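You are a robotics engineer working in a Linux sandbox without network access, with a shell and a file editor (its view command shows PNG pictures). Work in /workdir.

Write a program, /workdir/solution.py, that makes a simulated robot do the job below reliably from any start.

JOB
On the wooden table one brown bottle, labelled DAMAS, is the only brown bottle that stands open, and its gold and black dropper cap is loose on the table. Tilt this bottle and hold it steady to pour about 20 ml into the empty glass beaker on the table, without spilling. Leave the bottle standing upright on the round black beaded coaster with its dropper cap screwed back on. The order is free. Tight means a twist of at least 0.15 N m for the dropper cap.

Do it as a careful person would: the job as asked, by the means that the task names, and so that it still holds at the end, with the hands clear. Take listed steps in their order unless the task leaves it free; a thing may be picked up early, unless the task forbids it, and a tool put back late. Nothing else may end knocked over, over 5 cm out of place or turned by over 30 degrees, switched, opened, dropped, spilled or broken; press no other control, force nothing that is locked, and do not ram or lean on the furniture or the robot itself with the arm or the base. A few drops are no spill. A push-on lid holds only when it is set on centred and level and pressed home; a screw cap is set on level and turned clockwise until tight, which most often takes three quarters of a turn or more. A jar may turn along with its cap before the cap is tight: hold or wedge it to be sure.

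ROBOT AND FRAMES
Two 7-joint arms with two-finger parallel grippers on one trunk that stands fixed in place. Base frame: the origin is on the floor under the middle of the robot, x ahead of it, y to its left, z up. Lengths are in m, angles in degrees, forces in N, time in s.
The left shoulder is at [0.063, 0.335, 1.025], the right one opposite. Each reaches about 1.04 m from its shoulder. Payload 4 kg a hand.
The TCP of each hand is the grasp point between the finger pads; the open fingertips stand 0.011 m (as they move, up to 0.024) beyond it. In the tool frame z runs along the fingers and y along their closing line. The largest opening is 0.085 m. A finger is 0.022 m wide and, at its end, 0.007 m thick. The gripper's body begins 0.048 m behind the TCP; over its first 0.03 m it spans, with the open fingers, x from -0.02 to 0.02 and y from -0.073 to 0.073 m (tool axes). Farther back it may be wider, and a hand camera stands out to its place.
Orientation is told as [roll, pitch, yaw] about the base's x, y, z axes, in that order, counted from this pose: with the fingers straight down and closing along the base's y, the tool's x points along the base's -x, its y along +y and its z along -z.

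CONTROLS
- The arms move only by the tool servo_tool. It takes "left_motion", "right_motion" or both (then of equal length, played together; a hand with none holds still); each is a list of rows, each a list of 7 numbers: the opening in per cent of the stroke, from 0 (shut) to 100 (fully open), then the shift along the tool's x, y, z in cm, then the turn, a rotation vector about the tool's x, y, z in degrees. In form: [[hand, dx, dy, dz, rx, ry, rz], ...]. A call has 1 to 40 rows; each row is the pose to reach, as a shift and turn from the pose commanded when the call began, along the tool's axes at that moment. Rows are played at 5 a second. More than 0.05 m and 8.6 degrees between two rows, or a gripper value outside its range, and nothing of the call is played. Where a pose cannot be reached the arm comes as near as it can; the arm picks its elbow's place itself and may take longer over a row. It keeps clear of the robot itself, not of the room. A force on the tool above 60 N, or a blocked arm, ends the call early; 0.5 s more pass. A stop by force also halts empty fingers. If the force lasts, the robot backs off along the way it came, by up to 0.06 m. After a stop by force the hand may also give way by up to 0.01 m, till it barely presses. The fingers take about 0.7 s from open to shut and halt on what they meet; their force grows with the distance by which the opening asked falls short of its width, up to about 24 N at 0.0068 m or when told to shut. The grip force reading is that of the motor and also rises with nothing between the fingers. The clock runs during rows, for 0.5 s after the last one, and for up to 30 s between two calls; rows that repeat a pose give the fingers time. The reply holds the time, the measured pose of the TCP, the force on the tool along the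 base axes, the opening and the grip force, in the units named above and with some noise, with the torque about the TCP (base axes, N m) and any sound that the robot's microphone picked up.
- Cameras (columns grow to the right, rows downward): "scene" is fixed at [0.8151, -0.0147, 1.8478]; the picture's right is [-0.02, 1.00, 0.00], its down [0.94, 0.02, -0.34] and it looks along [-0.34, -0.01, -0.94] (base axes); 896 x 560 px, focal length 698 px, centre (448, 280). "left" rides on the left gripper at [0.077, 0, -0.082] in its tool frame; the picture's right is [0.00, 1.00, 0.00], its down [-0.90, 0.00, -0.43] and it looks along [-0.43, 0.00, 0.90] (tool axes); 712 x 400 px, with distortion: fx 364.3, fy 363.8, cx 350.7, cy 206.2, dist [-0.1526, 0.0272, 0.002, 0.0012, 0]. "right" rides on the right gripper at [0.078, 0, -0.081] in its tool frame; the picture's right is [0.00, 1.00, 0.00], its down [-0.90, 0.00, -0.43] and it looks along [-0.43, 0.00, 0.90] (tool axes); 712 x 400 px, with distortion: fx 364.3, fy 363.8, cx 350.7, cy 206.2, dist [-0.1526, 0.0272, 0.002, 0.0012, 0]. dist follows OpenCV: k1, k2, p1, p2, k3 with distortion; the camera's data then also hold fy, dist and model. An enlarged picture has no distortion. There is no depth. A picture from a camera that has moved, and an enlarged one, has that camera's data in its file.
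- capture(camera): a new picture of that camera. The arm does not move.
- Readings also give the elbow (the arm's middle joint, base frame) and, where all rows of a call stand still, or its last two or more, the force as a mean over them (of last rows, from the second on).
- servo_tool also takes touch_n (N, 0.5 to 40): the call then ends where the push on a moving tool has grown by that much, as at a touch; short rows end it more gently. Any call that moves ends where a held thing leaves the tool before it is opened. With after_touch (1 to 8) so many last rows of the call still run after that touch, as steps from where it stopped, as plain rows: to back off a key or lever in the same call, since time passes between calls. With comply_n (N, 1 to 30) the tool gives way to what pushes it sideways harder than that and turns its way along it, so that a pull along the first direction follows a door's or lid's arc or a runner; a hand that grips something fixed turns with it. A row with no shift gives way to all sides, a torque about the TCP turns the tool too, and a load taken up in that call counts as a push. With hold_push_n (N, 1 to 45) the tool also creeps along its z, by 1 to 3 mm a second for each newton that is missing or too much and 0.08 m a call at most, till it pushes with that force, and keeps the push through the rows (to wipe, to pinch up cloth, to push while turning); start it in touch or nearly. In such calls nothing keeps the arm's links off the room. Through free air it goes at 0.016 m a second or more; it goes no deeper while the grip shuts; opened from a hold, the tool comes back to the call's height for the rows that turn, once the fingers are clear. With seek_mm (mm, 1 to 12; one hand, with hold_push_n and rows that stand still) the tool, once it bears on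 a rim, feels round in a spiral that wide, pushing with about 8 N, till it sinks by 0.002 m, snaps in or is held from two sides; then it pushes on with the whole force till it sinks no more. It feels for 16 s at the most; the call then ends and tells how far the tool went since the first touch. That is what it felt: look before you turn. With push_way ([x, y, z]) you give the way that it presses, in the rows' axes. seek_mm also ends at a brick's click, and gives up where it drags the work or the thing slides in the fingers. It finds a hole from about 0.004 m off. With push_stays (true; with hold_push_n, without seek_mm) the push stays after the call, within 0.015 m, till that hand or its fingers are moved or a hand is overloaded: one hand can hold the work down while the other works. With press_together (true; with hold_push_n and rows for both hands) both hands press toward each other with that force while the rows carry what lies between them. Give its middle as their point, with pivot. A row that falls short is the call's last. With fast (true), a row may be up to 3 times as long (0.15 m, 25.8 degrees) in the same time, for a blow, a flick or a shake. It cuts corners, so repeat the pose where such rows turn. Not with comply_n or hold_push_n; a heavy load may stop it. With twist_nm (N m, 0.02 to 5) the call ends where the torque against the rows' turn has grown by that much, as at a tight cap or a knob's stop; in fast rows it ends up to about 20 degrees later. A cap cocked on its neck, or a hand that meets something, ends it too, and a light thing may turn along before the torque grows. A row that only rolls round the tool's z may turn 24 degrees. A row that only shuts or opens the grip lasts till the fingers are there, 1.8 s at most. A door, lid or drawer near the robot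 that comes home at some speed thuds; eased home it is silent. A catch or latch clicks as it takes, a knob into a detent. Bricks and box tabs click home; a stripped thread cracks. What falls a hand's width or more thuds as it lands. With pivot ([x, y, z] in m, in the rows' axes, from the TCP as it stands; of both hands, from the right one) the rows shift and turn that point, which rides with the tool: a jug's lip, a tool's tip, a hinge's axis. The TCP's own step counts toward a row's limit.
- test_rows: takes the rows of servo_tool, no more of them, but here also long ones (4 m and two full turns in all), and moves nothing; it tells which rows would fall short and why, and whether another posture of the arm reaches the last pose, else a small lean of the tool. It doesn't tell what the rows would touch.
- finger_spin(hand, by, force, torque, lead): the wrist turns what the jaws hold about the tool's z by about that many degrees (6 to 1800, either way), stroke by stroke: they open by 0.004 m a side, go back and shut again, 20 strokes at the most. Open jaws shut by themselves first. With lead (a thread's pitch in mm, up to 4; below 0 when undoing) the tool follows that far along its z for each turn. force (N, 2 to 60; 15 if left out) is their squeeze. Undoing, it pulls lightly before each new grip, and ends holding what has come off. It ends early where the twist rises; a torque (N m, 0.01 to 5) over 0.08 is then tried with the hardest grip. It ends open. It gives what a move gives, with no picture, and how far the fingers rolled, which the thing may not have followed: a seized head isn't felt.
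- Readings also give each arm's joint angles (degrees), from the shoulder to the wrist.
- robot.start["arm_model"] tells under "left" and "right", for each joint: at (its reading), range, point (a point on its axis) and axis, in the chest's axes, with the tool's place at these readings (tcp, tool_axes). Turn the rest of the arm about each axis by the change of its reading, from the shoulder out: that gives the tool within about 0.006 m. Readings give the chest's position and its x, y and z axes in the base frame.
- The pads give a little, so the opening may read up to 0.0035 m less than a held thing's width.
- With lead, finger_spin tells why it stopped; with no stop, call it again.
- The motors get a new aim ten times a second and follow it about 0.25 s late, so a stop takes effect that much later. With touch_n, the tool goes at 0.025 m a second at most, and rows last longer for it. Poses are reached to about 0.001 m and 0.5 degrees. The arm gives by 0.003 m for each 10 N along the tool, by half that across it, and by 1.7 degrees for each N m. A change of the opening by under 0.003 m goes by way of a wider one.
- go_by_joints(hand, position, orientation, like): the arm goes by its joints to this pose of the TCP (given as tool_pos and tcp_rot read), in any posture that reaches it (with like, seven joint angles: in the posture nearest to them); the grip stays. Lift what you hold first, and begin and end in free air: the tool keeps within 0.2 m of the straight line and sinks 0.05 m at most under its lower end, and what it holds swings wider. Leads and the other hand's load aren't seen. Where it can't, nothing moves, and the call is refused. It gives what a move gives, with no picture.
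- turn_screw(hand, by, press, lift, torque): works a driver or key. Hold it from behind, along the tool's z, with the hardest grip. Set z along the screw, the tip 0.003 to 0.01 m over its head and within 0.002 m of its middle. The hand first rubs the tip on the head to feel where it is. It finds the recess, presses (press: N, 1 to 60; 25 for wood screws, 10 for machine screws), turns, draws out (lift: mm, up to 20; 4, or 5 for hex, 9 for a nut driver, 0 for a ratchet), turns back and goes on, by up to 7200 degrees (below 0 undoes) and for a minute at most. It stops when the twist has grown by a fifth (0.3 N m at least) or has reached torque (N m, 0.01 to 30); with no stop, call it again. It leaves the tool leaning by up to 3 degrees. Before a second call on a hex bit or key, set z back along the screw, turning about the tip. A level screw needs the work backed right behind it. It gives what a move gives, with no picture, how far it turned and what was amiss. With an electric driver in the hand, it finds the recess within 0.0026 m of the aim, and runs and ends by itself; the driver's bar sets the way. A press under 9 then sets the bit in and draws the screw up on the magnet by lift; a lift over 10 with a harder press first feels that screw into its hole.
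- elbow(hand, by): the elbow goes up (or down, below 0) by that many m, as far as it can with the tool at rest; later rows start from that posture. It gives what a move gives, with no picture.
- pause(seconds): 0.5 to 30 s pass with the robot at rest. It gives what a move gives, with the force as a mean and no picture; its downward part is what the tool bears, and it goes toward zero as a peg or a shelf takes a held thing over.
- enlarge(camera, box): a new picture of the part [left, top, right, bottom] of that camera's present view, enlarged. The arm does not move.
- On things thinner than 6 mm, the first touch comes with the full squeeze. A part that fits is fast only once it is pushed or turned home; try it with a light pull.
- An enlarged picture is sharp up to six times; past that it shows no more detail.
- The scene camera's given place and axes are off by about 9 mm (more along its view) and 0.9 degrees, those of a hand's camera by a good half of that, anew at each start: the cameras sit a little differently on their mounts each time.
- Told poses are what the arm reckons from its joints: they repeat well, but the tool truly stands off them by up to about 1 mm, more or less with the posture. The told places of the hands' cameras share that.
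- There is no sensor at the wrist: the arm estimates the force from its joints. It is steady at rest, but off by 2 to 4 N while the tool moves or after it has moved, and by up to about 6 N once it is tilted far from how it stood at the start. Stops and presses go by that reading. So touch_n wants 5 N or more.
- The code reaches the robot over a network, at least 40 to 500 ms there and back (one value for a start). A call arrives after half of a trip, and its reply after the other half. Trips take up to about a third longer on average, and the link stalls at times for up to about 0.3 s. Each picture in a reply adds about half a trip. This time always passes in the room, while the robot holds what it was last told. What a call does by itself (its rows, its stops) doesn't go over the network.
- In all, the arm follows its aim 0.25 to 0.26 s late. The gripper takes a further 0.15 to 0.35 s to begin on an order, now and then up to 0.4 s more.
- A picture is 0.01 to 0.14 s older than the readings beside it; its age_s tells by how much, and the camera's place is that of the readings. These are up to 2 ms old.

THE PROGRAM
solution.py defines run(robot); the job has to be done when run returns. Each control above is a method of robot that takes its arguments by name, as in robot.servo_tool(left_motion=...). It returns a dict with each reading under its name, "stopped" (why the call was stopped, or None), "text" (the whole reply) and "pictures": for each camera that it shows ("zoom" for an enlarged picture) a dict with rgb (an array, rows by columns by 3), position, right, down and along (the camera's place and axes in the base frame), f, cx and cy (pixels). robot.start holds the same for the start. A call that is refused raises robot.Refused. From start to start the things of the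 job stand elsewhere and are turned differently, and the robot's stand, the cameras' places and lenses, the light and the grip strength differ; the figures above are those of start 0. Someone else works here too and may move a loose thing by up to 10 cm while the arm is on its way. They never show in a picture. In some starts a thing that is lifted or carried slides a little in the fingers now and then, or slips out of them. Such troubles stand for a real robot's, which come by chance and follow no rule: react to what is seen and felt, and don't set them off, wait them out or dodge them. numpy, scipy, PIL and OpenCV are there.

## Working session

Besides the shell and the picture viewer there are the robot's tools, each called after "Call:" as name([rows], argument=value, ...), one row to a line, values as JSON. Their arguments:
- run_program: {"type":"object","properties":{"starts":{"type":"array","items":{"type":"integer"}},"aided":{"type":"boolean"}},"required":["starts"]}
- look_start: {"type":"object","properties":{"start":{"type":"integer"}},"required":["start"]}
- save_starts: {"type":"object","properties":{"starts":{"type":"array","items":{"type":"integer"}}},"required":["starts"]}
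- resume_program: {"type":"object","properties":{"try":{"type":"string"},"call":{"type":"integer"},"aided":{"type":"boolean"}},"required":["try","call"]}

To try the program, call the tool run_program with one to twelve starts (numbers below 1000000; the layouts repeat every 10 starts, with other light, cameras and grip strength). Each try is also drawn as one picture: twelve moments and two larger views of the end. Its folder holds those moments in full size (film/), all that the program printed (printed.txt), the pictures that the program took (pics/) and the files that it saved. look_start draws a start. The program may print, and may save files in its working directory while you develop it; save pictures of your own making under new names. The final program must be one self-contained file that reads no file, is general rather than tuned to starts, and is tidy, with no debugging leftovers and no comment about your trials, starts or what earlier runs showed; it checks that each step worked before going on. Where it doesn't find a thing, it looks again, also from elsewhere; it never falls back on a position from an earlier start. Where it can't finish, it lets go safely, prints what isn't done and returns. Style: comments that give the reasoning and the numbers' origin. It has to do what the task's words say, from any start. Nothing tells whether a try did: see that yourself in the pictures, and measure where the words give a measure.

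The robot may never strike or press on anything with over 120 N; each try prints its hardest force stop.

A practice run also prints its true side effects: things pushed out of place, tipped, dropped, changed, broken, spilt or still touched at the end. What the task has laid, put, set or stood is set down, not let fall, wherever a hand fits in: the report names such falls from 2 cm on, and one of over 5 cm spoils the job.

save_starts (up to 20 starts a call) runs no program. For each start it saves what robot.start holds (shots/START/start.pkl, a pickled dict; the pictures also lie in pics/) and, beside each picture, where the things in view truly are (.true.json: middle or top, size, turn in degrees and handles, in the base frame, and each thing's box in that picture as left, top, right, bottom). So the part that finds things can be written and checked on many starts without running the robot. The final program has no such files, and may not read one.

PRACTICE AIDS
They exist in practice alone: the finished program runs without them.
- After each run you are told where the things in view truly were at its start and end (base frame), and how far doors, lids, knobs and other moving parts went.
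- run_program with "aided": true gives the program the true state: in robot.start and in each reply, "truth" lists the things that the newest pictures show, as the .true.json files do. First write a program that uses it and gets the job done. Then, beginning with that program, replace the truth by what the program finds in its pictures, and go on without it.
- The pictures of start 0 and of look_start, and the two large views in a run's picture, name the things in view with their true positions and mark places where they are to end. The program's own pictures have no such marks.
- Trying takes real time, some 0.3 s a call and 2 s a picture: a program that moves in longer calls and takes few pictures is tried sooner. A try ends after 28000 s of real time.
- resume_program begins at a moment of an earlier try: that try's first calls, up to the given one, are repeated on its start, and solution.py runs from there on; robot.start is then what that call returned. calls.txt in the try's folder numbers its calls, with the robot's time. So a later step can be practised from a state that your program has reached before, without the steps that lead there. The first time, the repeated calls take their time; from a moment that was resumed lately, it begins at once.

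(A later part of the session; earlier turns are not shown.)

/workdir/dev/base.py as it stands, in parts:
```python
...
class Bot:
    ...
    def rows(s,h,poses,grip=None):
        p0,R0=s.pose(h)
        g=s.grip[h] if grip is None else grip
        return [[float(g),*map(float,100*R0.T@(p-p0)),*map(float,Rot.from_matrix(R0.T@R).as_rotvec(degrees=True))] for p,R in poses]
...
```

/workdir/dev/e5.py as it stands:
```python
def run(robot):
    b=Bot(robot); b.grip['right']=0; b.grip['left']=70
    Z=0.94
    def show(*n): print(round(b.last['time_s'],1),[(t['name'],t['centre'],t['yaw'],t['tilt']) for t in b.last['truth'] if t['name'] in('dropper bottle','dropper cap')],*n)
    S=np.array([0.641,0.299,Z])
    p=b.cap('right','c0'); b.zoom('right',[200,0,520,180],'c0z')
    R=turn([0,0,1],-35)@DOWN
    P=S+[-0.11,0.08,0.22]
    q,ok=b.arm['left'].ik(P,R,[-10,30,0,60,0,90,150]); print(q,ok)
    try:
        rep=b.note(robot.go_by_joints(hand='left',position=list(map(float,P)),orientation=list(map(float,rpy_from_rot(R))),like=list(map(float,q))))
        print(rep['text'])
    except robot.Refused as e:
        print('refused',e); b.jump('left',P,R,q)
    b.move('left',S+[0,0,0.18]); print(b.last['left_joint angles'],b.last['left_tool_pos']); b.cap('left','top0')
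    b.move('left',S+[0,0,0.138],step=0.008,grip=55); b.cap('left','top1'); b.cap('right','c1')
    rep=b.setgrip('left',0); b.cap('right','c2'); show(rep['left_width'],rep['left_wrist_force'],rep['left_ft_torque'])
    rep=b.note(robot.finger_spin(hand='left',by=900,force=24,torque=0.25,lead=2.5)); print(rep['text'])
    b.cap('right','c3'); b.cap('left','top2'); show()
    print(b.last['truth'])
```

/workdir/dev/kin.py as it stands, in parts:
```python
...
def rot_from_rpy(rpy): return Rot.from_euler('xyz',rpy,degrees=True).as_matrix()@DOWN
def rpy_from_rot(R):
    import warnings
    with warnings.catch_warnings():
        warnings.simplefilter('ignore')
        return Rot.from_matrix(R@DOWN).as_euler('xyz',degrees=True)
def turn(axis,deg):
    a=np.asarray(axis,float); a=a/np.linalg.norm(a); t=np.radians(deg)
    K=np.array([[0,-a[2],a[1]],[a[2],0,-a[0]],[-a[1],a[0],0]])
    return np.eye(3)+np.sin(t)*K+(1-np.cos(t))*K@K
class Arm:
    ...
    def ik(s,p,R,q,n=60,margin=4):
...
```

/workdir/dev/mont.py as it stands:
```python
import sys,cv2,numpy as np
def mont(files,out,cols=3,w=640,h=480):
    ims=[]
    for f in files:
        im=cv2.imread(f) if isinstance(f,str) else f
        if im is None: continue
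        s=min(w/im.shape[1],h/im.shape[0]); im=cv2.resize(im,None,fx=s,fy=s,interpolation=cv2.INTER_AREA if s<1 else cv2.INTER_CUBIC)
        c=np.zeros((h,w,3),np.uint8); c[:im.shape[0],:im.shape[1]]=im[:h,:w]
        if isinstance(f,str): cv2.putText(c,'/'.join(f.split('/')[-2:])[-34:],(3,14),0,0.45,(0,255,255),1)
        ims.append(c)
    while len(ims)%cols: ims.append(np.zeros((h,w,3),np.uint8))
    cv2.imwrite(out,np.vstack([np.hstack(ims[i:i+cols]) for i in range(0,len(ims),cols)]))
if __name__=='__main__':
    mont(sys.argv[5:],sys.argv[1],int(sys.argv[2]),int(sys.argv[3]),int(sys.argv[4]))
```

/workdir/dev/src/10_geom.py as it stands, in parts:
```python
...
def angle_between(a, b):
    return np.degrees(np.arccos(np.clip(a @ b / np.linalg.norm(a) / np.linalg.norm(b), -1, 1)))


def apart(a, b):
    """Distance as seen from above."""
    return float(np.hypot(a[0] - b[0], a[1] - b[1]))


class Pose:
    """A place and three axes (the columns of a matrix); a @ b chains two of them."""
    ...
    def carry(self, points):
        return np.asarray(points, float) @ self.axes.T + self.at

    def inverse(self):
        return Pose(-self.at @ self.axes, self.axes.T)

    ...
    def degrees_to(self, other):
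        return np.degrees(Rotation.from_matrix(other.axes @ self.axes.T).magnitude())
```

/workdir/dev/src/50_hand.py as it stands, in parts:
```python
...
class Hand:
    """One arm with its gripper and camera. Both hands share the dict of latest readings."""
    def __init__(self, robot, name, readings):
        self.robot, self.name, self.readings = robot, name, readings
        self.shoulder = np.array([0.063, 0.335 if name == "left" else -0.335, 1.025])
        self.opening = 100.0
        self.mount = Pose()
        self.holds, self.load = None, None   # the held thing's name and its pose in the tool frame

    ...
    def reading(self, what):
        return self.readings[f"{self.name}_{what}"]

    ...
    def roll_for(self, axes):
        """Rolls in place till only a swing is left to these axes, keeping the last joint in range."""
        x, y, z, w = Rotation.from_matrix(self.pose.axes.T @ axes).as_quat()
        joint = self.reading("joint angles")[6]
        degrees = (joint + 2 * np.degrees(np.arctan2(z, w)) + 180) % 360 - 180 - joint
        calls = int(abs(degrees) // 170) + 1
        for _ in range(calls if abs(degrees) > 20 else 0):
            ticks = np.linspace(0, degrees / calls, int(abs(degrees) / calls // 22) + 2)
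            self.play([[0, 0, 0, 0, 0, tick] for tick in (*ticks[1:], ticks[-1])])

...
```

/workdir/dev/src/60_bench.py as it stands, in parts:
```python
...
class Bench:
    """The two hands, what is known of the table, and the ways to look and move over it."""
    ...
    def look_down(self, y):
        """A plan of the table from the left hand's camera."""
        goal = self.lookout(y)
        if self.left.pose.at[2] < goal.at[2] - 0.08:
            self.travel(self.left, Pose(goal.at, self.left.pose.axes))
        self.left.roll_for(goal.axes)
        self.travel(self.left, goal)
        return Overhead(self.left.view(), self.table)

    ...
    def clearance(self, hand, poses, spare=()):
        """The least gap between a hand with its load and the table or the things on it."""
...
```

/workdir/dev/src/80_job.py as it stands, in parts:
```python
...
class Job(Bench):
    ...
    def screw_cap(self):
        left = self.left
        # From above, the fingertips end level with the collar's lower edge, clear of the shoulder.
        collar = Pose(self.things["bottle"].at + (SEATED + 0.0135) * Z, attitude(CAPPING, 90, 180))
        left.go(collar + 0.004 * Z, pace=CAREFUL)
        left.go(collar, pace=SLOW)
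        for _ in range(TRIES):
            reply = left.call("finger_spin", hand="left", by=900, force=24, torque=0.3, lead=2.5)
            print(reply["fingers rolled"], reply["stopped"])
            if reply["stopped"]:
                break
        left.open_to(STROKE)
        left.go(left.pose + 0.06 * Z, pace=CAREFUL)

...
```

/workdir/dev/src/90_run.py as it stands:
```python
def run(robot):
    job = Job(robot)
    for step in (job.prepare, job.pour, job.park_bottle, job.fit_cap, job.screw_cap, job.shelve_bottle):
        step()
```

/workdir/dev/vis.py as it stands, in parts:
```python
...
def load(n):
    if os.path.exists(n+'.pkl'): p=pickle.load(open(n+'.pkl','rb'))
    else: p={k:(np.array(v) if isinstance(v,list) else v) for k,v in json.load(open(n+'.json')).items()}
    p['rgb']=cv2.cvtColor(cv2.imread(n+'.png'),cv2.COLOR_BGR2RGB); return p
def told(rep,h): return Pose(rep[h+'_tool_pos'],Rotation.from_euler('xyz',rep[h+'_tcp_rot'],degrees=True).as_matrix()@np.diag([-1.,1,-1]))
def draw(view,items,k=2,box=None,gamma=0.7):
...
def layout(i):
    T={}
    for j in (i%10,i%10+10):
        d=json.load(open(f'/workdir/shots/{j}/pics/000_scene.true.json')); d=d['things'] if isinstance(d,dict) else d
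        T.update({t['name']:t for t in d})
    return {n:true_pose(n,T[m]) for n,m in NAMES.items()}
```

```bash
cd /workdir; cat > dev/mock.py <<'E'
exec(open('/workdir/dev/vis.py').read())
exec(open('/workdir/dev/src/90_run.py').read())
import kin
from scipy.spatial import cKDTree
class Refused(Exception): pass
class Mock:
    Refused=Refused
    def __init__(s,i,verbose=False):
        s.start=pickle.load(open(f'/workdir/shots/{i}/start.pkl','rb')); s.T=layout(i); s.v=verbose
        s.arm={h:kin.Arm(s.start,h) for h in('left','right')}; s.q={h:np.array(s.start[h+'_joint angles']) for h in s.arm}
        s.P={h:told(s.start,h) for h in s.arm}; s.w={h:0.085 for h in s.arm}; s.held={}; s.t=0; s.n=0; s.gap=(1,None); s.qmax={h:np.zeros(7) for h in s.arm}; s.phase=''; s.pics=0; s.notes=[]; s.clear=(1,None)
    def reply(s,**k):
        r={'stopped':None,'text':'','time_s':s.t,**k}
        for h in s.arm:
            r[h+'_tool_pos']=s.P[h].at.tolist(); r[h+'_tcp_rot']=kin.rpy_from_rot(s.P[h].axes).tolist(); r[h+'_width']=s.w[h]; r[h+'_joint angles']=s.q[h].round(1).tolist()
        s.n+=1; return r
    def put(s,h,P):
        q,ok=s.arm[h].ik(P.at,P.axes,s.q[h])
        if not ok: s.notes.append(('ik',s.phase,h,P.at.round(3),q.round()))
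        if np.abs(q-s.q[h]).max()>30: s.notes.append(('jump',s.phase,h,s.q[h].round(),q.round()))
        s.q[h]=q; s.P[h]=P; s.qmax[h]=np.maximum(s.qmax[h],np.abs(q))
        if h in s.held: s.T[s.held[h][0]]=P@s.held[h][1]
        a=s.P['left'].carry(BULK[::2]); b=s.P['right'].carry(BULK[::2])
        d=cKDTree(a).query(b,distance_upper_bound=0.06)[0].min()
        if d<s.gap[0]: s.gap=(round(d,3),s.phase)
        hand=getattr(s.job,h); c=s.job.clearance(hand,[P],spare=['bottle','cap'] if s.phase in('fit_cap','screw_cap') else ['bottle'] if h=='right' else [])
        s.cl[(s.phase,h)]=min(s.cl.get((s.phase,h),1),round(c,3))
    def servo_tool(s,touch_n=None,**k):
        (name,rows),=k.items(); h=name.split('_')[0]; P0=s.P[h]; prev=Pose(); assert len(rows)<=40
        for r in rows:
            st=Pose(np.array(r[1:4])/100,Rotation.from_rotvec(r[4:],degrees=True).as_matrix())
            lim=24 if not any(r[1:6]) else 8.6
            assert np.linalg.norm(st.at-prev.at)<=0.05 and st.degrees_to(prev)<=lim,(r,st.degrees_to(prev)); prev=st
            s.put(h,P0@st); s.t+=0.2
            if touch_n and h in s.held:
                n=s.held[h][0]; z=s.T[n].at[2]-0.94
                if z<=(0.1245 if n=='cap' else 0.01 if apart(s.T[n].at,s.T['coaster'].at)<0.03 else 0): s.t+=0.8; return s.reply(stopped='touch')
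        if rows[-1][0]==0 and h not in s.held:
            n='bottle' if h=='right' else 'cap'; s.held[h]=(n,s.P[h].inverse()@s.T[n]); s.w[h]=GRIP_WIDTH[n]; s.t+=1
        elif rows[-1][0]>0: s.held.pop(h,None); s.w[h]=rows[-1][0]*0.00085
        s.t+=0.8
        if s.v: print(s.phase,h,round(s.t),s.P[h].at,s.q[h].round())
        return s.reply()
    def go_by_joints(s,hand,position,orientation,like):
        R=kin.rot_from_rpy(orientation); q,ok=s.arm[hand].ik(np.array(position),R,like)
        if s.v: print('joints',s.q[hand].round(),q.round(),ok)
        s.q[hand]=q; s.P[hand]=Pose(position,R); s.t+=6; return s.reply()
    def finger_spin(s,**k):
        s.t+=41; P=s.P['left']
        for a in range(0,90,10): s.put('left',P@Pose(axes=turn(Z,a)))
        for a in range(90,-1,-10): s.put('left',P@Pose(axes=turn(Z,a)))
        return s.reply(stopped='the twist at the wrist rose',**{'fingers rolled':357})
def main(i,verbose=False,shift=None):
    m=Mock(i,verbose); m.cl={}
    for k,v in (shift or {}).items(): m.T[k]=m.T[k]+v
    class Plan:
        def open_places(s,margin):
            e=0.55 if m.T['cap'].at[0]<0.66 else 0.6
            return np.array([[x,y,0.94] for x in np.arange(e+margin,0.75,0.01) for y in np.arange(0.1,0.37,0.01)])
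    def see(s,*a,**k):
        m.pics+=1; s.things.update({n:m.T[n] for n in m.T if n in s.things or s.scene_error is None}); s.scene_error=np.zeros(3); return True
    Bench.survey=see; Bench.sight=see; Bench.note=lambda s,*a:[]; Bench.check_load=lambda s,*a,**k:True
    Hand.calibrate=lambda s,p:True; Hand.view=lambda s:None
    class G:
        def __init__(s,*a):pass
        def millilitres(s): return max(0,5.5*(angle_between(m.T['bottle'].axes[:,2],Z)-85))
    globals()['Gauge']=G; globals()['Overhead']=lambda *a:Plan()
    job=m.job=Job(m); times=[]
    import io,contextlib
    for st in STEPS:
        m.phase=st
        with contextlib.redirect_stdout(sys.stdout if verbose else io.StringIO()): getattr(job,st)()
        times.append(round(m.t))
    print(i,times,m.n,'gap',m.gap,'L',m.qmax['left'].round(),'R',m.qmax['right'].round())
    print('   ',{k:float(v) for k,v in m.cl.items() if v<0.02})
    for n in m.notes[:4]: print('   ',n)
STEPS=['prepare','pour','park_bottle','fit_cap','screw_cap','shelve_bottle']
if __name__=='__main__':
    if len(sys.argv)>1: main(int(sys.argv[1]),True)
    else:
        for i in range(10): main(i)
E
time python3 dev/mock.py 0
```

```text
prepare right 2 [ 0.3602 -0.1088  1.2242] [ -10.   48. -130.   87.   49.  113.  171.]
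prepare right 4 [ 0.3602 -0.1088  1.2242] [ 115.   57. -171.  115.  -34.  113.   84.]
prepare right 6 [ 0.5  -0.16  1.2 ] [  94.   68. -171.  132.  -56.  113.   87.]
joints [  94.   68. -171.  132.  -56.  113.   87.] [ -4.   4.  -9. 127.  48. -34. -35.] True
prepare right 14 [ 0.58 -0.16  1.16] [ -4.   4.  -9. 127.  48. -34. -35.]
prepare left 16 [0.3276 0.1851 1.224 ] [ 31.   0.   2.  74.  -0. 106.  -1.]
prepare left 19 [0.3276 0.1851 1.224 ] [  31.    0.    3.   74.   -0.  106. -153.]
pour right 20 [ 0.58 -0.16  1.16] [ -4.   4.  -9. 127.  48. -34. -35.]
pour right 22 [ 0.6613 -0.0128  1.0636] [ 21.  28.  -7. 116.   4. -39.   1.]
pour right 24 [0.7156 0.0186 1.0268] [ 22.  38.  -6. 106.   3. -38.   2.]
pour right 27 [0.77 0.05 1.01] [ 24.  45.  -5.  93.   3. -33.   2.]
pour right 29 [0.77 0.05 1.01] [ 24.  45.  -5.  93.   3. -33.   2.]
pour right 31 [0.77 0.05 1.05] [ 23.  41.  -6.  92.   3. -28.   2.]
pour right 35 [ 0.679 -0.243  1.06 ] [ 24.  24.  12. 126. -17. -44.   4.]
pour left 39 [ 0.5886 -0.0289  1.0465] [  19.   23.   -7.   95.  -42.   28. -118.]
pour right 43 [ 0.679  -0.2223  1.044 ] [ 55.  40.  36. 122. -44. -53.  68.]
pour right 45 [ 0.679  -0.2228  1.0444] [ 55.  41.  36. 122. -44. -53.  70.]
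tilt 70.5: 0.0 ml
pour right 47 [ 0.679  -0.2232  1.0448] [ 56.  42.  37. 122. -44. -54.  71.]
tilt 73.0: 0.0 ml
pour right 50 [ 0.679  -0.2235  1.0453] [ 56.  42.  38. 122. -45. -54.  73.]
tilt 75.5: 0.0 ml
pour right 52 [ 0.679  -0.2237  1.0456] [ 57.  43.  38. 122. -45. -55.  74.]
tilt 78.0: 0.0 ml
pour right 54 [ 0.679  -0.2238  1.046 ] [ 57.  44.  39. 122. -45. -55.  76.]
tilt 80.5: 0.0 ml
pour right 56 [ 0.679  -0.2237  1.0464] [ 58.  44.  40. 122. -45. -55.  78.]
tilt 83.0: 0.0 ml
pour right 58 [ 0.679  -0.2236  1.0467] [ 58.  45.  41. 123. -45. -56.  79.]
tilt 85.5: 2.8 ml
pour right 62 [ 0.679  -0.2233  1.0471] [ 59.  46.  41. 123. -45. -56.  81.]
tilt 88.0: 16.5 ml
pour right 65 [ 0.679  -0.2232  1.0471] [ 59.  46.  41. 123. -45. -56.  81.]
tilt 88.5: 19.5 ml
pour right 69 [ 0.679  -0.2236  1.0454] [ 57.  43.  38. 122. -45. -54.  74.]
The beaker holds about 0.0 ml.
pour right 73 [ 0.679 -0.243  1.06 ] [ 24.  24.  12. 126. -17. -44.   4.]
park_bottle left 77 [0.52 0.24 1.26] [  -9.    4.    7.   79.  -43.   81. -108.]
park_bottle left 79 [0.52 0.24 1.26] [-14.   5.   1.  79. -42.  81.  43.]
park_bottle left 81 [0.52 0.24 1.26] [-1.  2. -7. 73. -6. 76. 13.]
park_bottle right 86 [0.6    0.2044 1.115 ] [ 32.  32. -14.  97.  10. -22.  -1.]
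park_bottle right 89 [0.592 0.25  1.04 ] [ 33.  42. -16.  95.  14. -30.   1.]
park_bottle right 91 [0.592 0.25  1.016] [ 33.  44. -15.  96.  14. -33.   2.]
park_bottle right 93 [0.592 0.25  1.01 ] [ 33.  45. -15.  96.  14. -34.   2.]
park_bottle right 95 [0.5532 0.1946 1.0281] [ 30.  37. -16. 109.  15. -39.   1.]
park_bottle right 98 [ 0.58 -0.16  1.16] [ -8.   4. -13. 127.  48. -33. -35.]
fit_cap left 99 [0.52 0.24 1.26] [-1.  2. -7. 73. -6. 76. 13.]
fit_cap left 102 [0.5579 0.11   1.0519] [ 26.  13. -13. 105.  46.  38. -68.]
fit_cap left 104 [0.5997 0.11   1.0021] [ 26.  21.  -9. 104.  53.  31. -74.]
fit_cap left 106 [0.6286 0.11   0.9676] [ 26.  26.  -6. 103.  57.  26. -78.]
fit_cap left 108 [0.6286 0.11   0.9676] [ 26.  26.  -6. 103.  57.  26. -78.]
fit_cap left 110 [0.6286 0.11   0.9976] [ 24.  24. -10. 100.  52.  30. -71.]
fit_cap left 115 [0.5079 0.3089 1.2086] [-30.  -5.  -5. 101. -49.  63.  75.]
fit_cap left 117 [0.5079 0.3089 1.2086] [-34.  -4.  -9. 101. -49.  63. -14.]
fit_cap left 119 [0.5079 0.3089 1.2086] [ -38.   -4.  -12.  101.  -49.   64. -104.]
fit_cap left 120 [0.5079 0.3089 1.1986] [ -38.   -4.  -12.  103.  -50.   62. -103.]
fit_cap right 121 [ 0.58 -0.16  1.16] [ -8.   4. -13. 127.  48. -33. -35.]
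fit_cap right 124 [0.5156 0.1408 1.036 ] [ 24.  38. -20. 124.  16. -62.   6.]
fit_cap right 126 [0.5526 0.1938 1.0092] [ 27.  46. -19. 112.  14. -58.   7.]
fit_cap right 129 [0.5897 0.2467 1.0024] [ 31.  51. -19.  99.  14. -50.   7.]
fit_cap right 131 [0.5897 0.2467 1.0024] [ 31.  51. -19.  99.  14. -50.   7.]
fit_cap left 133 [0.5816 0.2572 1.1886] [ -30.    4.  -20.   97.  -44.   49. -114.]
fit_cap left 138 [0.5816 0.2572 1.1031] [-31.   8. -23. 109. -54.  37. -98.]
fit_cap left 139 [0.5816 0.2572 1.0931] [-31.   9. -23. 110. -56.  36. -96.]
collar at 0.1225
fit_cap left 143 [0.5816 0.2572 1.0731] [-32.  11. -24. 112. -60.  33. -91.]
screw_cap left 147 [0.592 0.25  1.082] [   4.   32.   -8.   56.    4.   92. -156.]
screw_cap left 148 [0.592 0.25  1.078] [   4.   32.   -8.   57.    4.   91. -156.]
357 the twist at the wrist rose
screw_cap left 190 [0.592 0.25  1.078] [   4.   32.   -8.   57.    4.   91. -156.]
screw_cap left 192 [0.592 0.25  1.138] [   5.   34.   -8.   43.    5.  103. -156.]
shelve_bottle left 195 [0.52 0.16 1.26] [  20.   25.   -0.   37.    0.  113. -165.]
shelve_bottle left 197 [0.52 0.16 1.26] [ 20.  25.  -0.  37.   0. 113.  -0.]
shelve_bottle left 200 [0.52 0.16 1.26] [19.  4. -1. 70.  0. 75. -0.]
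shelve_bottle right 202 [0.5897 0.2467 1.0374] [ 30.  47. -19.  99.  13. -46.   6.]
shelve_bottle right 205 [ 0.5984 -0.029   1.0374] [ -2.  37. -17. 125.  41. -63.  -5.]
shelve_bottle right 207 [ 0.5984 -0.029   1.0184] [ -1.  40. -16. 125.  41. -65.  -2.]
shelve_bottle right 210 [ 0.5984 -0.029   1.0104] [ -1.  41. -16. 125.  41. -66.  -1.]
shelve_bottle right 212 [ 0.5537 -0.0824  1.0177] [ -8.  38. -14. 135.  48. -72.  -0.]
shelve_bottle right 214 [ 0.5345 -0.1052  1.1209] [-15.  18. -16. 133.  58. -63. -22.]
0 [19, 73, 98, 143, 192, 214] 72 gap (np.float64(0.008), 'screw_cap') L [ 38.  35.  28. 112.  60. 113. 165.] R [115.  68. 171. 135.  58. 113. 171.]
    {('pour', 'right'): -0.014, ('park_bottle', 'right'): 0.006, ('fit_cap', 'left'): 0.002, ('fit_cap', 'right'): 0.016, ('shelve_bottle', 'right'): -0.007}
    ('jump', 'prepare', 'right', array([ 30.,  10.,  -8.,  62.,   2., 107., 163.]), array([ -2.,  17., -60.,  61.,  16., 109., 171.]))
    ('ik', 'prepare', 'right', array([ 0.36 , -0.109,  1.224]), array([-12.,  31., -98.,  66.,  35., 113., 171.]))
    ('jump', 'prepare', 'right', array([ -2.,  17., -60.,  61.,  16., 109., 171.]), array([-12.,  31., -98.,  66.,  35., 113., 171.]))
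    ('ik', 'prepare', 'right', array([ 0.36 , -0.109,  1.224]), array([ -13.,   41., -118.,   76.,   44.,  113.,  171.]))
real	0m2.061s
user	0m2.123s
sys	0m0.046s
```

```bash
cd /workdir; python3 - <<'E'
import pickle,numpy as np
np.set_printoptions(precision=3,suppress=True)
for i in (0,3,5):
    st=pickle.load(open(f'shots/{i}/start.pkl','rb'))
    for h in('left','right'):
        m=st['arm_model'][h]; print(i,h,np.array(m['axis'][6]),np.array(m['tool_axes'])[2],m['at'],st[h+'_tool_pos'],st[h+'_tcp_rot'])
E
grep -n "joint angles\|tcp_rot" runs/002_start0/printed.txt runs/006_start0/printed.txt runs/007_start0/printed.txt | cut -c1-200 | head -30; grep -n hop runs/008_start0/printed.txt | cut -c1-200
```

```text
0 left [-0.001  0.    -1.   ] [-0.001  0.    -1.   ] [30.09, 0.29, 1.91, 73.49, -0.01, 106.26, 151.77] [0.3276, 0.1851, 1.224] [0.0, 0.0, 0.0]
0 right [-0.001 -0.001  1.   ] [ 0.001  0.001 -1.   ] [31.69, 10.18, -6.02, 62.38, 1.12, 107.44, 142.69] [0.3602, -0.1088, 1.2242] [0.0, 0.0, 0.0]
3 left [-0. -0. -1.] [-0. -0. -1.] [26.95, 1.8, -1.08, 65.55, 0.0, 112.66, 151.95] [0.3271, 0.1865, 1.2568] [0.0, 0.0, 0.0]
3 right [ 0.    -0.001  1.   ] [-0.     0.001 -1.   ] [28.9, 2.12, -0.87, 71.6, -0.03, 106.27, 150.26] [0.3346, -0.1715, 1.2239] [0.1, 0.0, 0.0]
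5 left [ 0.  0. -1.] [ 0.  0. -1.] [-36.15, 6.48, 11.06, 66.79, -1.29, 106.81, -133.29] [0.3073, 0.578, 1.2242] [0.0, 0.0, 0.0]
5 right [-0.001 -0.001  1.   ] [ 0.001  0.001 -1.   ] [30.12, 2.47, 0.03, 71.18, -0.01, 106.3, 149.94] [0.3362, -0.1685, 1.2242] [0.0, 0.0, 0.0]
runs/002_start0/printed.txt:5:left_tcp_rot: [-0.4, 79.9, 154.4]
runs/002_start0/printed.txt:10:left_joint angles: [16.0, 14.9, 0.3, 126.8, 13.9, -42.2, -8.8]
runs/002_start0/printed.txt:13:right_tcp_rot: [0.0, 0.0, 0.0]
runs/002_start0/printed.txt:18:right_joint angles: [31.7, 10.2, -6.0, 62.4, 1.1, 107.4, 142.7]
runs/002_start0/printed.txt:22:dict_keys(['stopped', 'text', 'time_s', 'left_tool_pos', 'left_tcp_rot', 'left_wrist_force', 'left_ft_torque', 'left_width', 'left_grip_force', 'left_joint angles', 'lef
runs/002_start0/printed.txt:26:left_tcp_rot: [-0.5, 80.0, 154.3]
runs/002_start0/printed.txt:31:left_joint angles: [18.1, 33.7, 0.8, 120.1, 9.6, -54.1, -4.6]
runs/002_start0/printed.txt:34:right_tcp_rot: [0.7, 80.1, -134.2]
runs/002_start0/printed.txt:39:right_joint angles: [-21.9, 19.6, 3.9, 121.9, 80.2, -71.2, -38.7]
runs/006_start0/printed.txt:8:left_tcp_rot: [-1.3, 74.9, 168.8]
runs/006_start0/printed.txt:13:left_joint angles: [-2.3, 27.3, 2.9, 135.4, 17.3, -58.6, -6.3]
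runs/006_start0/printed.txt:16:right_tcp_rot: [1.8, 81.9, -123.3]
runs/006_start0/printed.txt:21:right_joint angles: [-14.0, 10.5, 1.3, 130.8, 79.2, -71.5, -38.2]
runs/007_start0/printed.txt:14:left_tcp_rot: [-0.2, 75.1, 169.8]
runs/007_start0/printed.txt:19:left_joint angles: [-1.8, 27.5, 3.5, 135.5, 17.4, -59.2, -6.7]
runs/007_start0/printed.txt:22:right_tcp_rot: [-0.1, 82.3, -125.0]
runs/007_start0/printed.txt:27:right_joint angles: [-14.0, 10.8, 1.6, 130.8, 79.3, -72.2, -38.1]
```

```bash
cd /workdir; python3 - <<'E'
s=open('dev/src/50_hand.py').read()
s=s.replace('''        self.shoulder = np.array([0.063, 0.335 if name == "left" else -0.335, 1.025])
''','''        self.side = 1 if name == "left" else -1     # the arms are mirror images
        self.shoulder = np.array([0.063, 0.335 * self.side, 1.025])
''').replace('''joint = self.reading("joint angles")[6]''','''joint = self.side * self.reading("joint angles")[6]''')
open('dev/src/50_hand.py','w').write(s)
s=open('dev/mock.py').read()
s=s.replace("        s.cl[(s.phase,h)]","        if s.v and c<0.005: print('      low',round(c,3),P.at,{n:round(s.job.clearance(hand,[P],spare=[m for m in s.T if m!=n]),3) for n in s.T})\n        s.cl[(s.phase,h)]")
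open('dev/mock.py','w').write(s)
E
python3 dev/mock.py 0 | sed 's/np.float64//g' | head -50; python3 dev/mock.py
```

```text
prepare right 2 [ 0.3602 -0.1088  1.2242] [ 44.  10.  11.  63.  -2. 108.  -4.]
prepare right 5 [ 0.5  -0.16  1.2 ] [35. -3. 18. 91. -8. 58. 16.]
joints [35. -3. 18. 91. -8. 58. 16.] [ -4.   4.  -9. 127.  48. -34. -35.] True
prepare right 12 [ 0.58 -0.16  1.16] [ -4.   4.  -9. 127.  48. -34. -35.]
prepare left 15 [0.3276 0.1851 1.224 ] [ 31.   0.   2.  74.  -0. 106.  -1.]
prepare left 17 [0.3276 0.1851 1.224 ] [  31.    0.    3.   74.   -0.  106. -153.]
pour right 18 [ 0.58 -0.16  1.16] [ -4.   4.  -9. 127.  48. -34. -35.]
pour right 21 [ 0.6613 -0.0128  1.0636] [ 21.  28.  -7. 116.   4. -39.   1.]
pour right 22 [0.7156 0.0186 1.0268] [ 22.  38.  -6. 106.   3. -38.   2.]
pour right 25 [0.77 0.05 1.01] [ 24.  45.  -5.  93.   3. -33.   2.]
pour right 27 [0.77 0.05 1.01] [ 24.  45.  -5.  93.   3. -33.   2.]
pour right 29 [0.77 0.05 1.05] [ 23.  41.  -6.  92.   3. -28.   2.]
pour right 34 [ 0.679 -0.243  1.06 ] [ 24.  24.  12. 126. -17. -44.   4.]
pour left 37 [ 0.5886 -0.0289  1.0465] [  19.   23.   -7.   95.  -42.   28. -118.]
      low 0.002 [ 0.679  -0.23    1.0512] {'bottle': (0.043), 'beaker': (0.002), 'coaster': (0.043), 'cap': (0.043)}
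      low -0.001 [ 0.679  -0.2267  1.049 ] {'bottle': (0.041), 'beaker': (-0.001), 'coaster': (0.041), 'cap': (0.041)}
      low -0.005 [ 0.679  -0.2235  1.0468] {'bottle': (0.04), 'beaker': (-0.005), 'coaster': (0.04), 'cap': (0.04)}
      low -0.008 [ 0.679  -0.2202  1.0446] {'bottle': (0.038), 'beaker': (-0.008), 'coaster': (0.038), 'cap': (0.038)}
      low -0.009 [ 0.679  -0.217   1.0424] {'bottle': (0.038), 'beaker': (-0.009), 'coaster': (0.038), 'cap': (0.038)}
      low -0.014 [ 0.679  -0.2137  1.0402] {'bottle': (0.038), 'beaker': (-0.014), 'coaster': (0.038), 'cap': (0.038)}
      low -0.011 [ 0.679  -0.2147  1.0403] {'bottle': (0.038), 'beaker': (-0.011), 'coaster': (0.038), 'cap': (0.038)}
      low -0.012 [ 0.679  -0.2171  1.0413] {'bottle': (0.036), 'beaker': (-0.012), 'coaster': (0.036), 'cap': (0.036)}
      low -0.007 [ 0.679  -0.2193  1.0422] {'bottle': (0.034), 'beaker': (-0.007), 'coaster': (0.034), 'cap': (0.034)}
      low -0.003 [ 0.679  -0.2208  1.0431] {'bottle': (0.033), 'beaker': (-0.003), 'coaster': (0.033), 'cap': (0.033)}
      low -0.001 [ 0.679  -0.2218  1.0437] {'bottle': (0.032), 'beaker': (-0.001), 'coaster': (0.032), 'cap': (0.032)}
      low -0.0 [ 0.679  -0.2223  1.044 ] {'bottle': (0.032), 'beaker': (-0.0), 'coaster': (0.032), 'cap': (0.032)}
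      low -0.0 [ 0.679  -0.2223  1.044 ] {'bottle': (0.032), 'beaker': (-0.0), 'coaster': (0.032), 'cap': (0.032)}
pour right 41 [ 0.679  -0.2223  1.044 ] [ 55.  40.  36. 122. -44. -53.  68.]
      low -0.0 [ 0.679  -0.2225  1.0441] {'bottle': (0.032), 'beaker': (-0.0), 'coaster': (0.032), 'cap': (0.032)}
      low 0.001 [ 0.679  -0.2227  1.0443] {'bottle': (0.032), 'beaker': (0.001), 'coaster': (0.032), 'cap': (0.032)}
      low 0.001 [ 0.679  -0.2228  1.0444] {'bottle': (0.032), 'beaker': (0.001), 'coaster': (0.032), 'cap': (0.032)}
      low 0.001 [ 0.679  -0.2228  1.0444] {'bottle': (0.032), 'beaker': (0.001), 'coaster': (0.032), 'cap': (0.032)}
      low 0.001 [ 0.679  -0.2228  1.0444] {'bottle': (0.032), 'beaker': (0.001), 'coaster': (0.032), 'cap': (0.032)}
      low 0.001 [ 0.679  -0.2228  1.0444] {'bottle': (0.032), 'beaker': (0.001), 'coaster': (0.032), 'cap': (0.032)}
      low 0.001 [ 0.679  -0.2228  1.0444] {'bottle': (0.032), 'beaker': (0.001), 'coaster': (0.032), 'cap': (0.032)}
pour right 44 [ 0.679  -0.2228  1.0444] [ 55.  41.  36. 122. -44. -53.  70.]
tilt 70.5: 0.0 ml
      low 0.002 [ 0.679  -0.2229  1.0445] {'bottle': (0.032), 'beaker': (0.002), 'coaster': (0.032), 'cap': (0.032)}
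      low 0.002 [ 0.679  -0.2231  1.0447] {'bottle': (0.032), 'beaker': (0.002), 'coaster': (0.032), 'cap': (0.032)}
      low 0.003 [ 0.679  -0.2232  1.0448] {'bottle': (0.032), 'beaker': (0.003), 'coaster': (0.032), 'cap': (0.032)}
      low 0.003 [ 0.679  -0.2232  1.0448] {'bottle': (0.032), 'beaker': (0.003), 'coaster': (0.032), 'cap': (0.032)}
      low 0.003 [ 0.679  -0.2232  1.0448] {'bottle': (0.032), 'beaker': (0.003), 'coaster': (0.032), 'cap': (0.032)}
      low 0.003 [ 0.679  -0.2232  1.0448] {'bottle': (0.032), 'beaker': (0.003), 'coaster': (0.032), 'cap': (0.032)}
      low 0.003 [ 0.679  -0.2232  1.0448] {'bottle': (0.032), 'beaker': (0.003), 'coaster': (0.032), 'cap': (0.032)}
pour right 46 [ 0.679  -0.2232  1.0448] [ 56.  42.  37. 122. -44. -54.  71.]
tilt 73.0: 0.0 ml
      low 0.003 [ 0.679  -0.2233  1.0449] {'bottle': (0.032), 'beaker': (0.003), 'coaster': (0.032), 'cap': (0.032)}
      low 0.004 [ 0.679  -0.2234  1.0452] {'bottle': (0.032), 'beaker': (0.004), 'coaster': (0.032), 'cap': (0.032)}
      low 0.005 [ 0.679  -0.2235  1.0453] {'bottle': (0.032), 'beaker': (0.005), 'coaster': (0.032), 'cap': (0.032)}
      low 0.005 [ 0.679  -0.2235  1.0453] {'bottle': (0.032), 'beaker': (0.005), 'coaster': (0.032), 'cap': (0.032)}
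0 [17, 72, 97, 142, 191, 212] 71 gap (np.float64(0.008), 'screw_cap') L [ 38.  35.  28. 112.  60. 113. 165.] R [ 59.  51.  41. 135.  58. 108. 122.]
    {('pour', 'right'): -0.014, ('park_bottle', 'right'): 0.006, ('fit_cap', 'left'): 0.002, ('fit_cap', 'right'): 0.016, ('shelve_bottle', 'right'): -0.007}
    ('ik', 'shelve_bottle', 'left', array([0.549, 0.196, 1.211]), array([  15.,   30.,   -0.,   36.,    0.,  113., -160.]))
    ('ik', 'shelve_bottle', 'left', array([0.534, 0.178, 1.236]), array([  17.,   28.,   -0.,   37.,    0.,  113., -163.]))
    ('ik', 'shelve_bottle', 'left', array([0.525, 0.166, 1.252]), array([  19.,   26.,   -0.,   37.,    0.,  113., -164.]))
    ('ik', 'shelve_bottle', 'left', array([0.52, 0.16, 1.26]), array([  20.,   25.,   -0.,   37.,    0.,  113., -165.]))
1 [17, 74, 99, 144, 193, 214] 71 gap (np.float64(0.008), 'screw_cap') L [ 40.  36.  24. 113.  61. 113. 165.] R [ 52.  57.  60. 134.  62. 108. 121.]
    {('pour', 'right'): -0.014, ('park_bottle', 'right'): 0.004, ('fit_cap', 'left'): 0.002, ('fit_cap', 'right'): 0.014, ('shelve_bottle', 'right'): -0.005}
    ('ik', 'shelve_bottle', 'left', array([0.549, 0.196, 1.21 ]), array([  15.,   30.,   -0.,   36.,    0.,  113., -160.]))
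    ('ik', 'shelve_bottle', 'left', array([0.534, 0.178, 1.235]), array([  17.,   28.,   -0.,   37.,    0.,  113., -163.]))
    ('ik', 'shelve_bottle', 'left', array([0.525, 0.166, 1.252]), array([  19.,   26.,   -0.,   37.,    0.,  113., -164.]))
    ('ik', 'shelve_bottle', 'left', array([0.52, 0.16, 1.26]), array([  20.,   25.,   -0.,   37.,    0.,  113., -165.]))
2 [17, 72, 97, 141, 190, 212] 71 gap (np.float64(0.008), 'screw_cap') L [ 49.  35.  24. 112.  63. 113. 165.] R [ 70.  79.  82. 141.  64. 107. 124.]
    {('pour', 'right'): -0.014, ('park_bottle', 'right'): 0.004, ('fit_cap', 'left'): 0.002, ('fit_cap', 'right'): 0.014, ('shelve_bottle', 'right'): -0.005}
    ('ik', 'shelve_bottle', 'left', array([0.549, 0.208, 1.21 ]), array([  14.,   30.,   -0.,   36.,    0.,  113., -159.]))
    ('ik', 'shelve_bottle', 'left', array([0.534, 0.184, 1.235]), array([  17.,   27.,   -0.,   37.,    0.,  113., -162.]))
    ('ik', 'shelve_bottle', 'left', array([0.525, 0.168, 1.252]), array([  19.,   26.,   -0.,   37.,    0.,  113., -164.]))
    ('ik', 'shelve_bottle', 'left', array([0.52, 0.16, 1.26]), array([  20.,   25.,   -0.,   37.,    0.,  113., -165.]))
3 [17, 72, 97, 141, 190, 212] 71 gap (np.float64(0.008), 'screw_cap') L [ 38.  36.  28. 112.  60. 113. 165.] R [ 65.  72.  73. 138.  48. 106. 129.]
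    {('pour', 'right'): -0.014, ('park_bottle', 'right'): 0.006, ('fit_cap', 'left'): 0.002, ('fit_cap', 'right'): 0.016, ('shelve_bottle', 'right'): -0.007}
    ('ik', 'shelve_bottle', 'left', array([0.549, 0.196, 1.211]), array([  15.,   30.,   -0.,   36.,    0.,  113., -160.]))
    ('ik', 'shelve_bottle', 'left', array([0.534, 0.178, 1.236]), array([  17.,   28.,   -0.,   37.,    0.,  113., -163.]))
    ('ik', 'shelve_bottle', 'left', array([0.525, 0.166, 1.252]), array([  19.,   26.,   -0.,   37.,    0.,  113., -164.]))
    ('ik', 'shelve_bottle', 'left', array([0.52, 0.16, 1.26]), array([  20.,   25.,   -0.,   37.,    0.,  113., -165.]))
4 [17, 72, 97, 141, 190, 213] 71 gap (np.float64(0.008), 'screw_cap') L [ 51.  45.  32. 103.  50. 113. 165.] R [ 58.  68.  59. 130.  80. 108. 121.]
    {('pour', 'right'): -0.014, ('park_bottle', 'right'): 0.006, ('fit_cap', 'left'): 0.002, ('fit_cap', 'right'): 0.016, ('shelve_bottle', 'right'): -0.007}
    ('ik', 'shelve_bottle', 'left', array([0.622, 0.26 , 1.158]), array([   7.,   41.,   -0.,   26.,    0.,  113., -152.]))
    ('ik', 'shelve_bottle', 'left', array([0.601, 0.24 , 1.179]), array([   9.,   37.,   -0.,   29.,    0.,  113., -154.]))
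    ('ik', 'shelve_bottle', 'left', array([0.581, 0.22 , 1.199]), array([  12.,   34.,   -0.,   32.,    0.,  113., -157.]))
    ('ik', 'shelve_bottle', 'left', array([0.561, 0.2  , 1.219]), array([  14.,   31.,   -0.,   34.,    0.,  113., -159.]))
5 [14, 74, 100, 145, 194, 216] 72 gap (np.float64(0.008), 'screw_cap') L [164.  42. 171. 112.  76. 113. 160.] R [ 41.  53.  30. 138.  48. 106. 129.]
    {('pour', 'right'): -0.014, ('park_bottle', 'right'): 0.006, ('fit_cap', 'left'): 0.002, ('fit_cap', 'right'): 0.016, ('shelve_bottle', 'right'): -0.005}
    ('ik', 'shelve_bottle', 'left', array([0.549, 0.196, 1.211]), array([-164.,  -30., -171.,   36.,   -5.,  113., -155.]))
    ('ik', 'shelve_bottle', 'left', array([0.534, 0.178, 1.236]), array([-162.,  -27., -171.,   37.,   -5.,  113., -157.]))
    ('ik', 'shelve_bottle', 'left', array([0.525, 0.166, 1.252]), array([-160.,  -26., -171.,   37.,   -5.,  113., -159.]))
    ('ik', 'shelve_bottle', 'left', array([0.52, 0.16, 1.26]), array([-159.,  -25., -171.,   38.,   -4.,  113., -160.]))
6 [17, 72, 97, 141, 190, 212] 71 gap (np.float64(0.008), 'screw_cap') L [ 44.  35.  20. 111.  62. 113. 165.] R [ 54.  57.  48. 134.  68. 107. 127.]
    {('pour', 'right'): -0.014, ('park_bottle', 'right'): 0.006, ('fit_cap', 'left'): 0.002, ('fit_cap', 'right'): 0.016, ('shelve_bottle', 'right'): -0.005}
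    ('ik', 'shelve_bottle', 'left', array([0.549, 0.208, 1.211]), array([  14.,   30.,   -0.,   36.,    0.,  113., -159.]))
    ('ik', 'shelve_bottle', 'left', array([0.534, 0.184, 1.236]), array([  17.,   27.,   -0.,   37.,    0.,  113., -162.]))
    ('ik', 'shelve_bottle', 'left', array([0.525, 0.168, 1.252]), array([  19.,   26.,   -0.,   37.,    0.,  113., -164.]))
    ('ik', 'shelve_bottle', 'left', array([0.52, 0.16, 1.26]), array([  20.,   25.,   -0.,   37.,    0.,  113., -165.]))
7 [17, 72, 97, 142, 191, 213] 71 gap (np.float64(0.008), 'screw_cap') L [ 55.  45.  40. 104.  48. 113. 165.] R [ 61.  81.  84. 130.  51. 107. 125.]
    {('pour', 'right'): -0.014, ('park_bottle', 'right'): 0.006, ('fit_cap', 'left'): 0.002, ('fit_cap', 'right'): 0.016, ('shelve_bottle', 'right'): -0.005}
    ('ik', 'screw_cap', 'left', array([0.642, 0.25 , 1.138]), array([   8.,   45.,   -1.,   22.,    1.,  113., -153.]))
    ('ik', 'screw_cap', 'left', array([0.642, 0.25 , 1.138]), array([   8.,   45.,   -0.,   22.,    0.,  113., -153.]))
    ('ik', 'shelve_bottle', 'left', array([0.634, 0.244, 1.146]), array([   8.,   43.,   -0.,   23.,    0.,  113., -153.]))
    ('ik', 'shelve_bottle', 'left', array([0.618, 0.232, 1.162]), array([  10.,   41.,   -0.,   26.,    0.,  113., -155.]))
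8 [17, 73, 98, 143, 192, 213] 71 gap (np.float64(0.008), 'screw_cap') L [ 47.  45.  33. 104.  48. 113. 165.] R [ 55.  53.  50. 133.  48. 112. 128.]
    {('pour', 'right'): -0.014, ('park_bottle', 'right'): 0.006, ('fit_cap', 'left'): 0.002, ('fit_cap', 'right'): 0.016, ('shelve_bottle', 'right'): -0.005}
    ('ik', 'screw_cap', 'left', array([0.642, 0.25 , 1.138]), array([   8.,   45.,   -1.,   22.,    0.,  113., -153.]))
    ('ik', 'screw_cap', 'left', array([0.642, 0.25 , 1.138]), array([   8.,   45.,   -0.,   22.,    0.,  113., -153.]))
    ('ik', 'shelve_bottle', 'left', array([0.634, 0.244, 1.146]), array([   8.,   43.,   -0.,   23.,    0.,  113., -153.]))
    ('ik', 'shelve_bottle', 'left', array([0.618, 0.232, 1.162]), array([  10.,   41.,   -0.,   26.,    0.,  113., -155.]))
9 [17, 73, 98, 143, 192, 214] 71 gap (np.float64(0.008), 'screw_cap') L [ 49.  45.  34. 104.  47. 113. 165.] R [ 59.  73.  71. 130.  56. 113. 123.]
    {('pour', 'right'): -0.014, ('park_bottle', 'right'): 0.006, ('fit_cap', 'left'): 0.002, ('fit_cap', 'right'): 0.016, ('shelve_bottle', 'right'): -0.007}
    ('ik', 'prepare', 'right', array([ 0.357, -0.117,  1.254]), array([ 34.,  10.,  -1.,  56.,   0., 113., 123.]))
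    ('ik', 'prepare', 'right', array([ 0.357, -0.117,  1.254]), array([ 35.,  10.,  -1.,  57.,   0., 113., 102.]))
    ('ik', 'prepare', 'right', array([ 0.357, -0.117,  1.254]), array([ 35.,  10.,  -1.,  57.,   0., 113.,  80.]))
    ('ik', 'prepare', 'right', array([ 0.357, -0.117,  1.254]), array([ 35.,  10.,  -1.,  57.,   0., 113.,  59.]))
```

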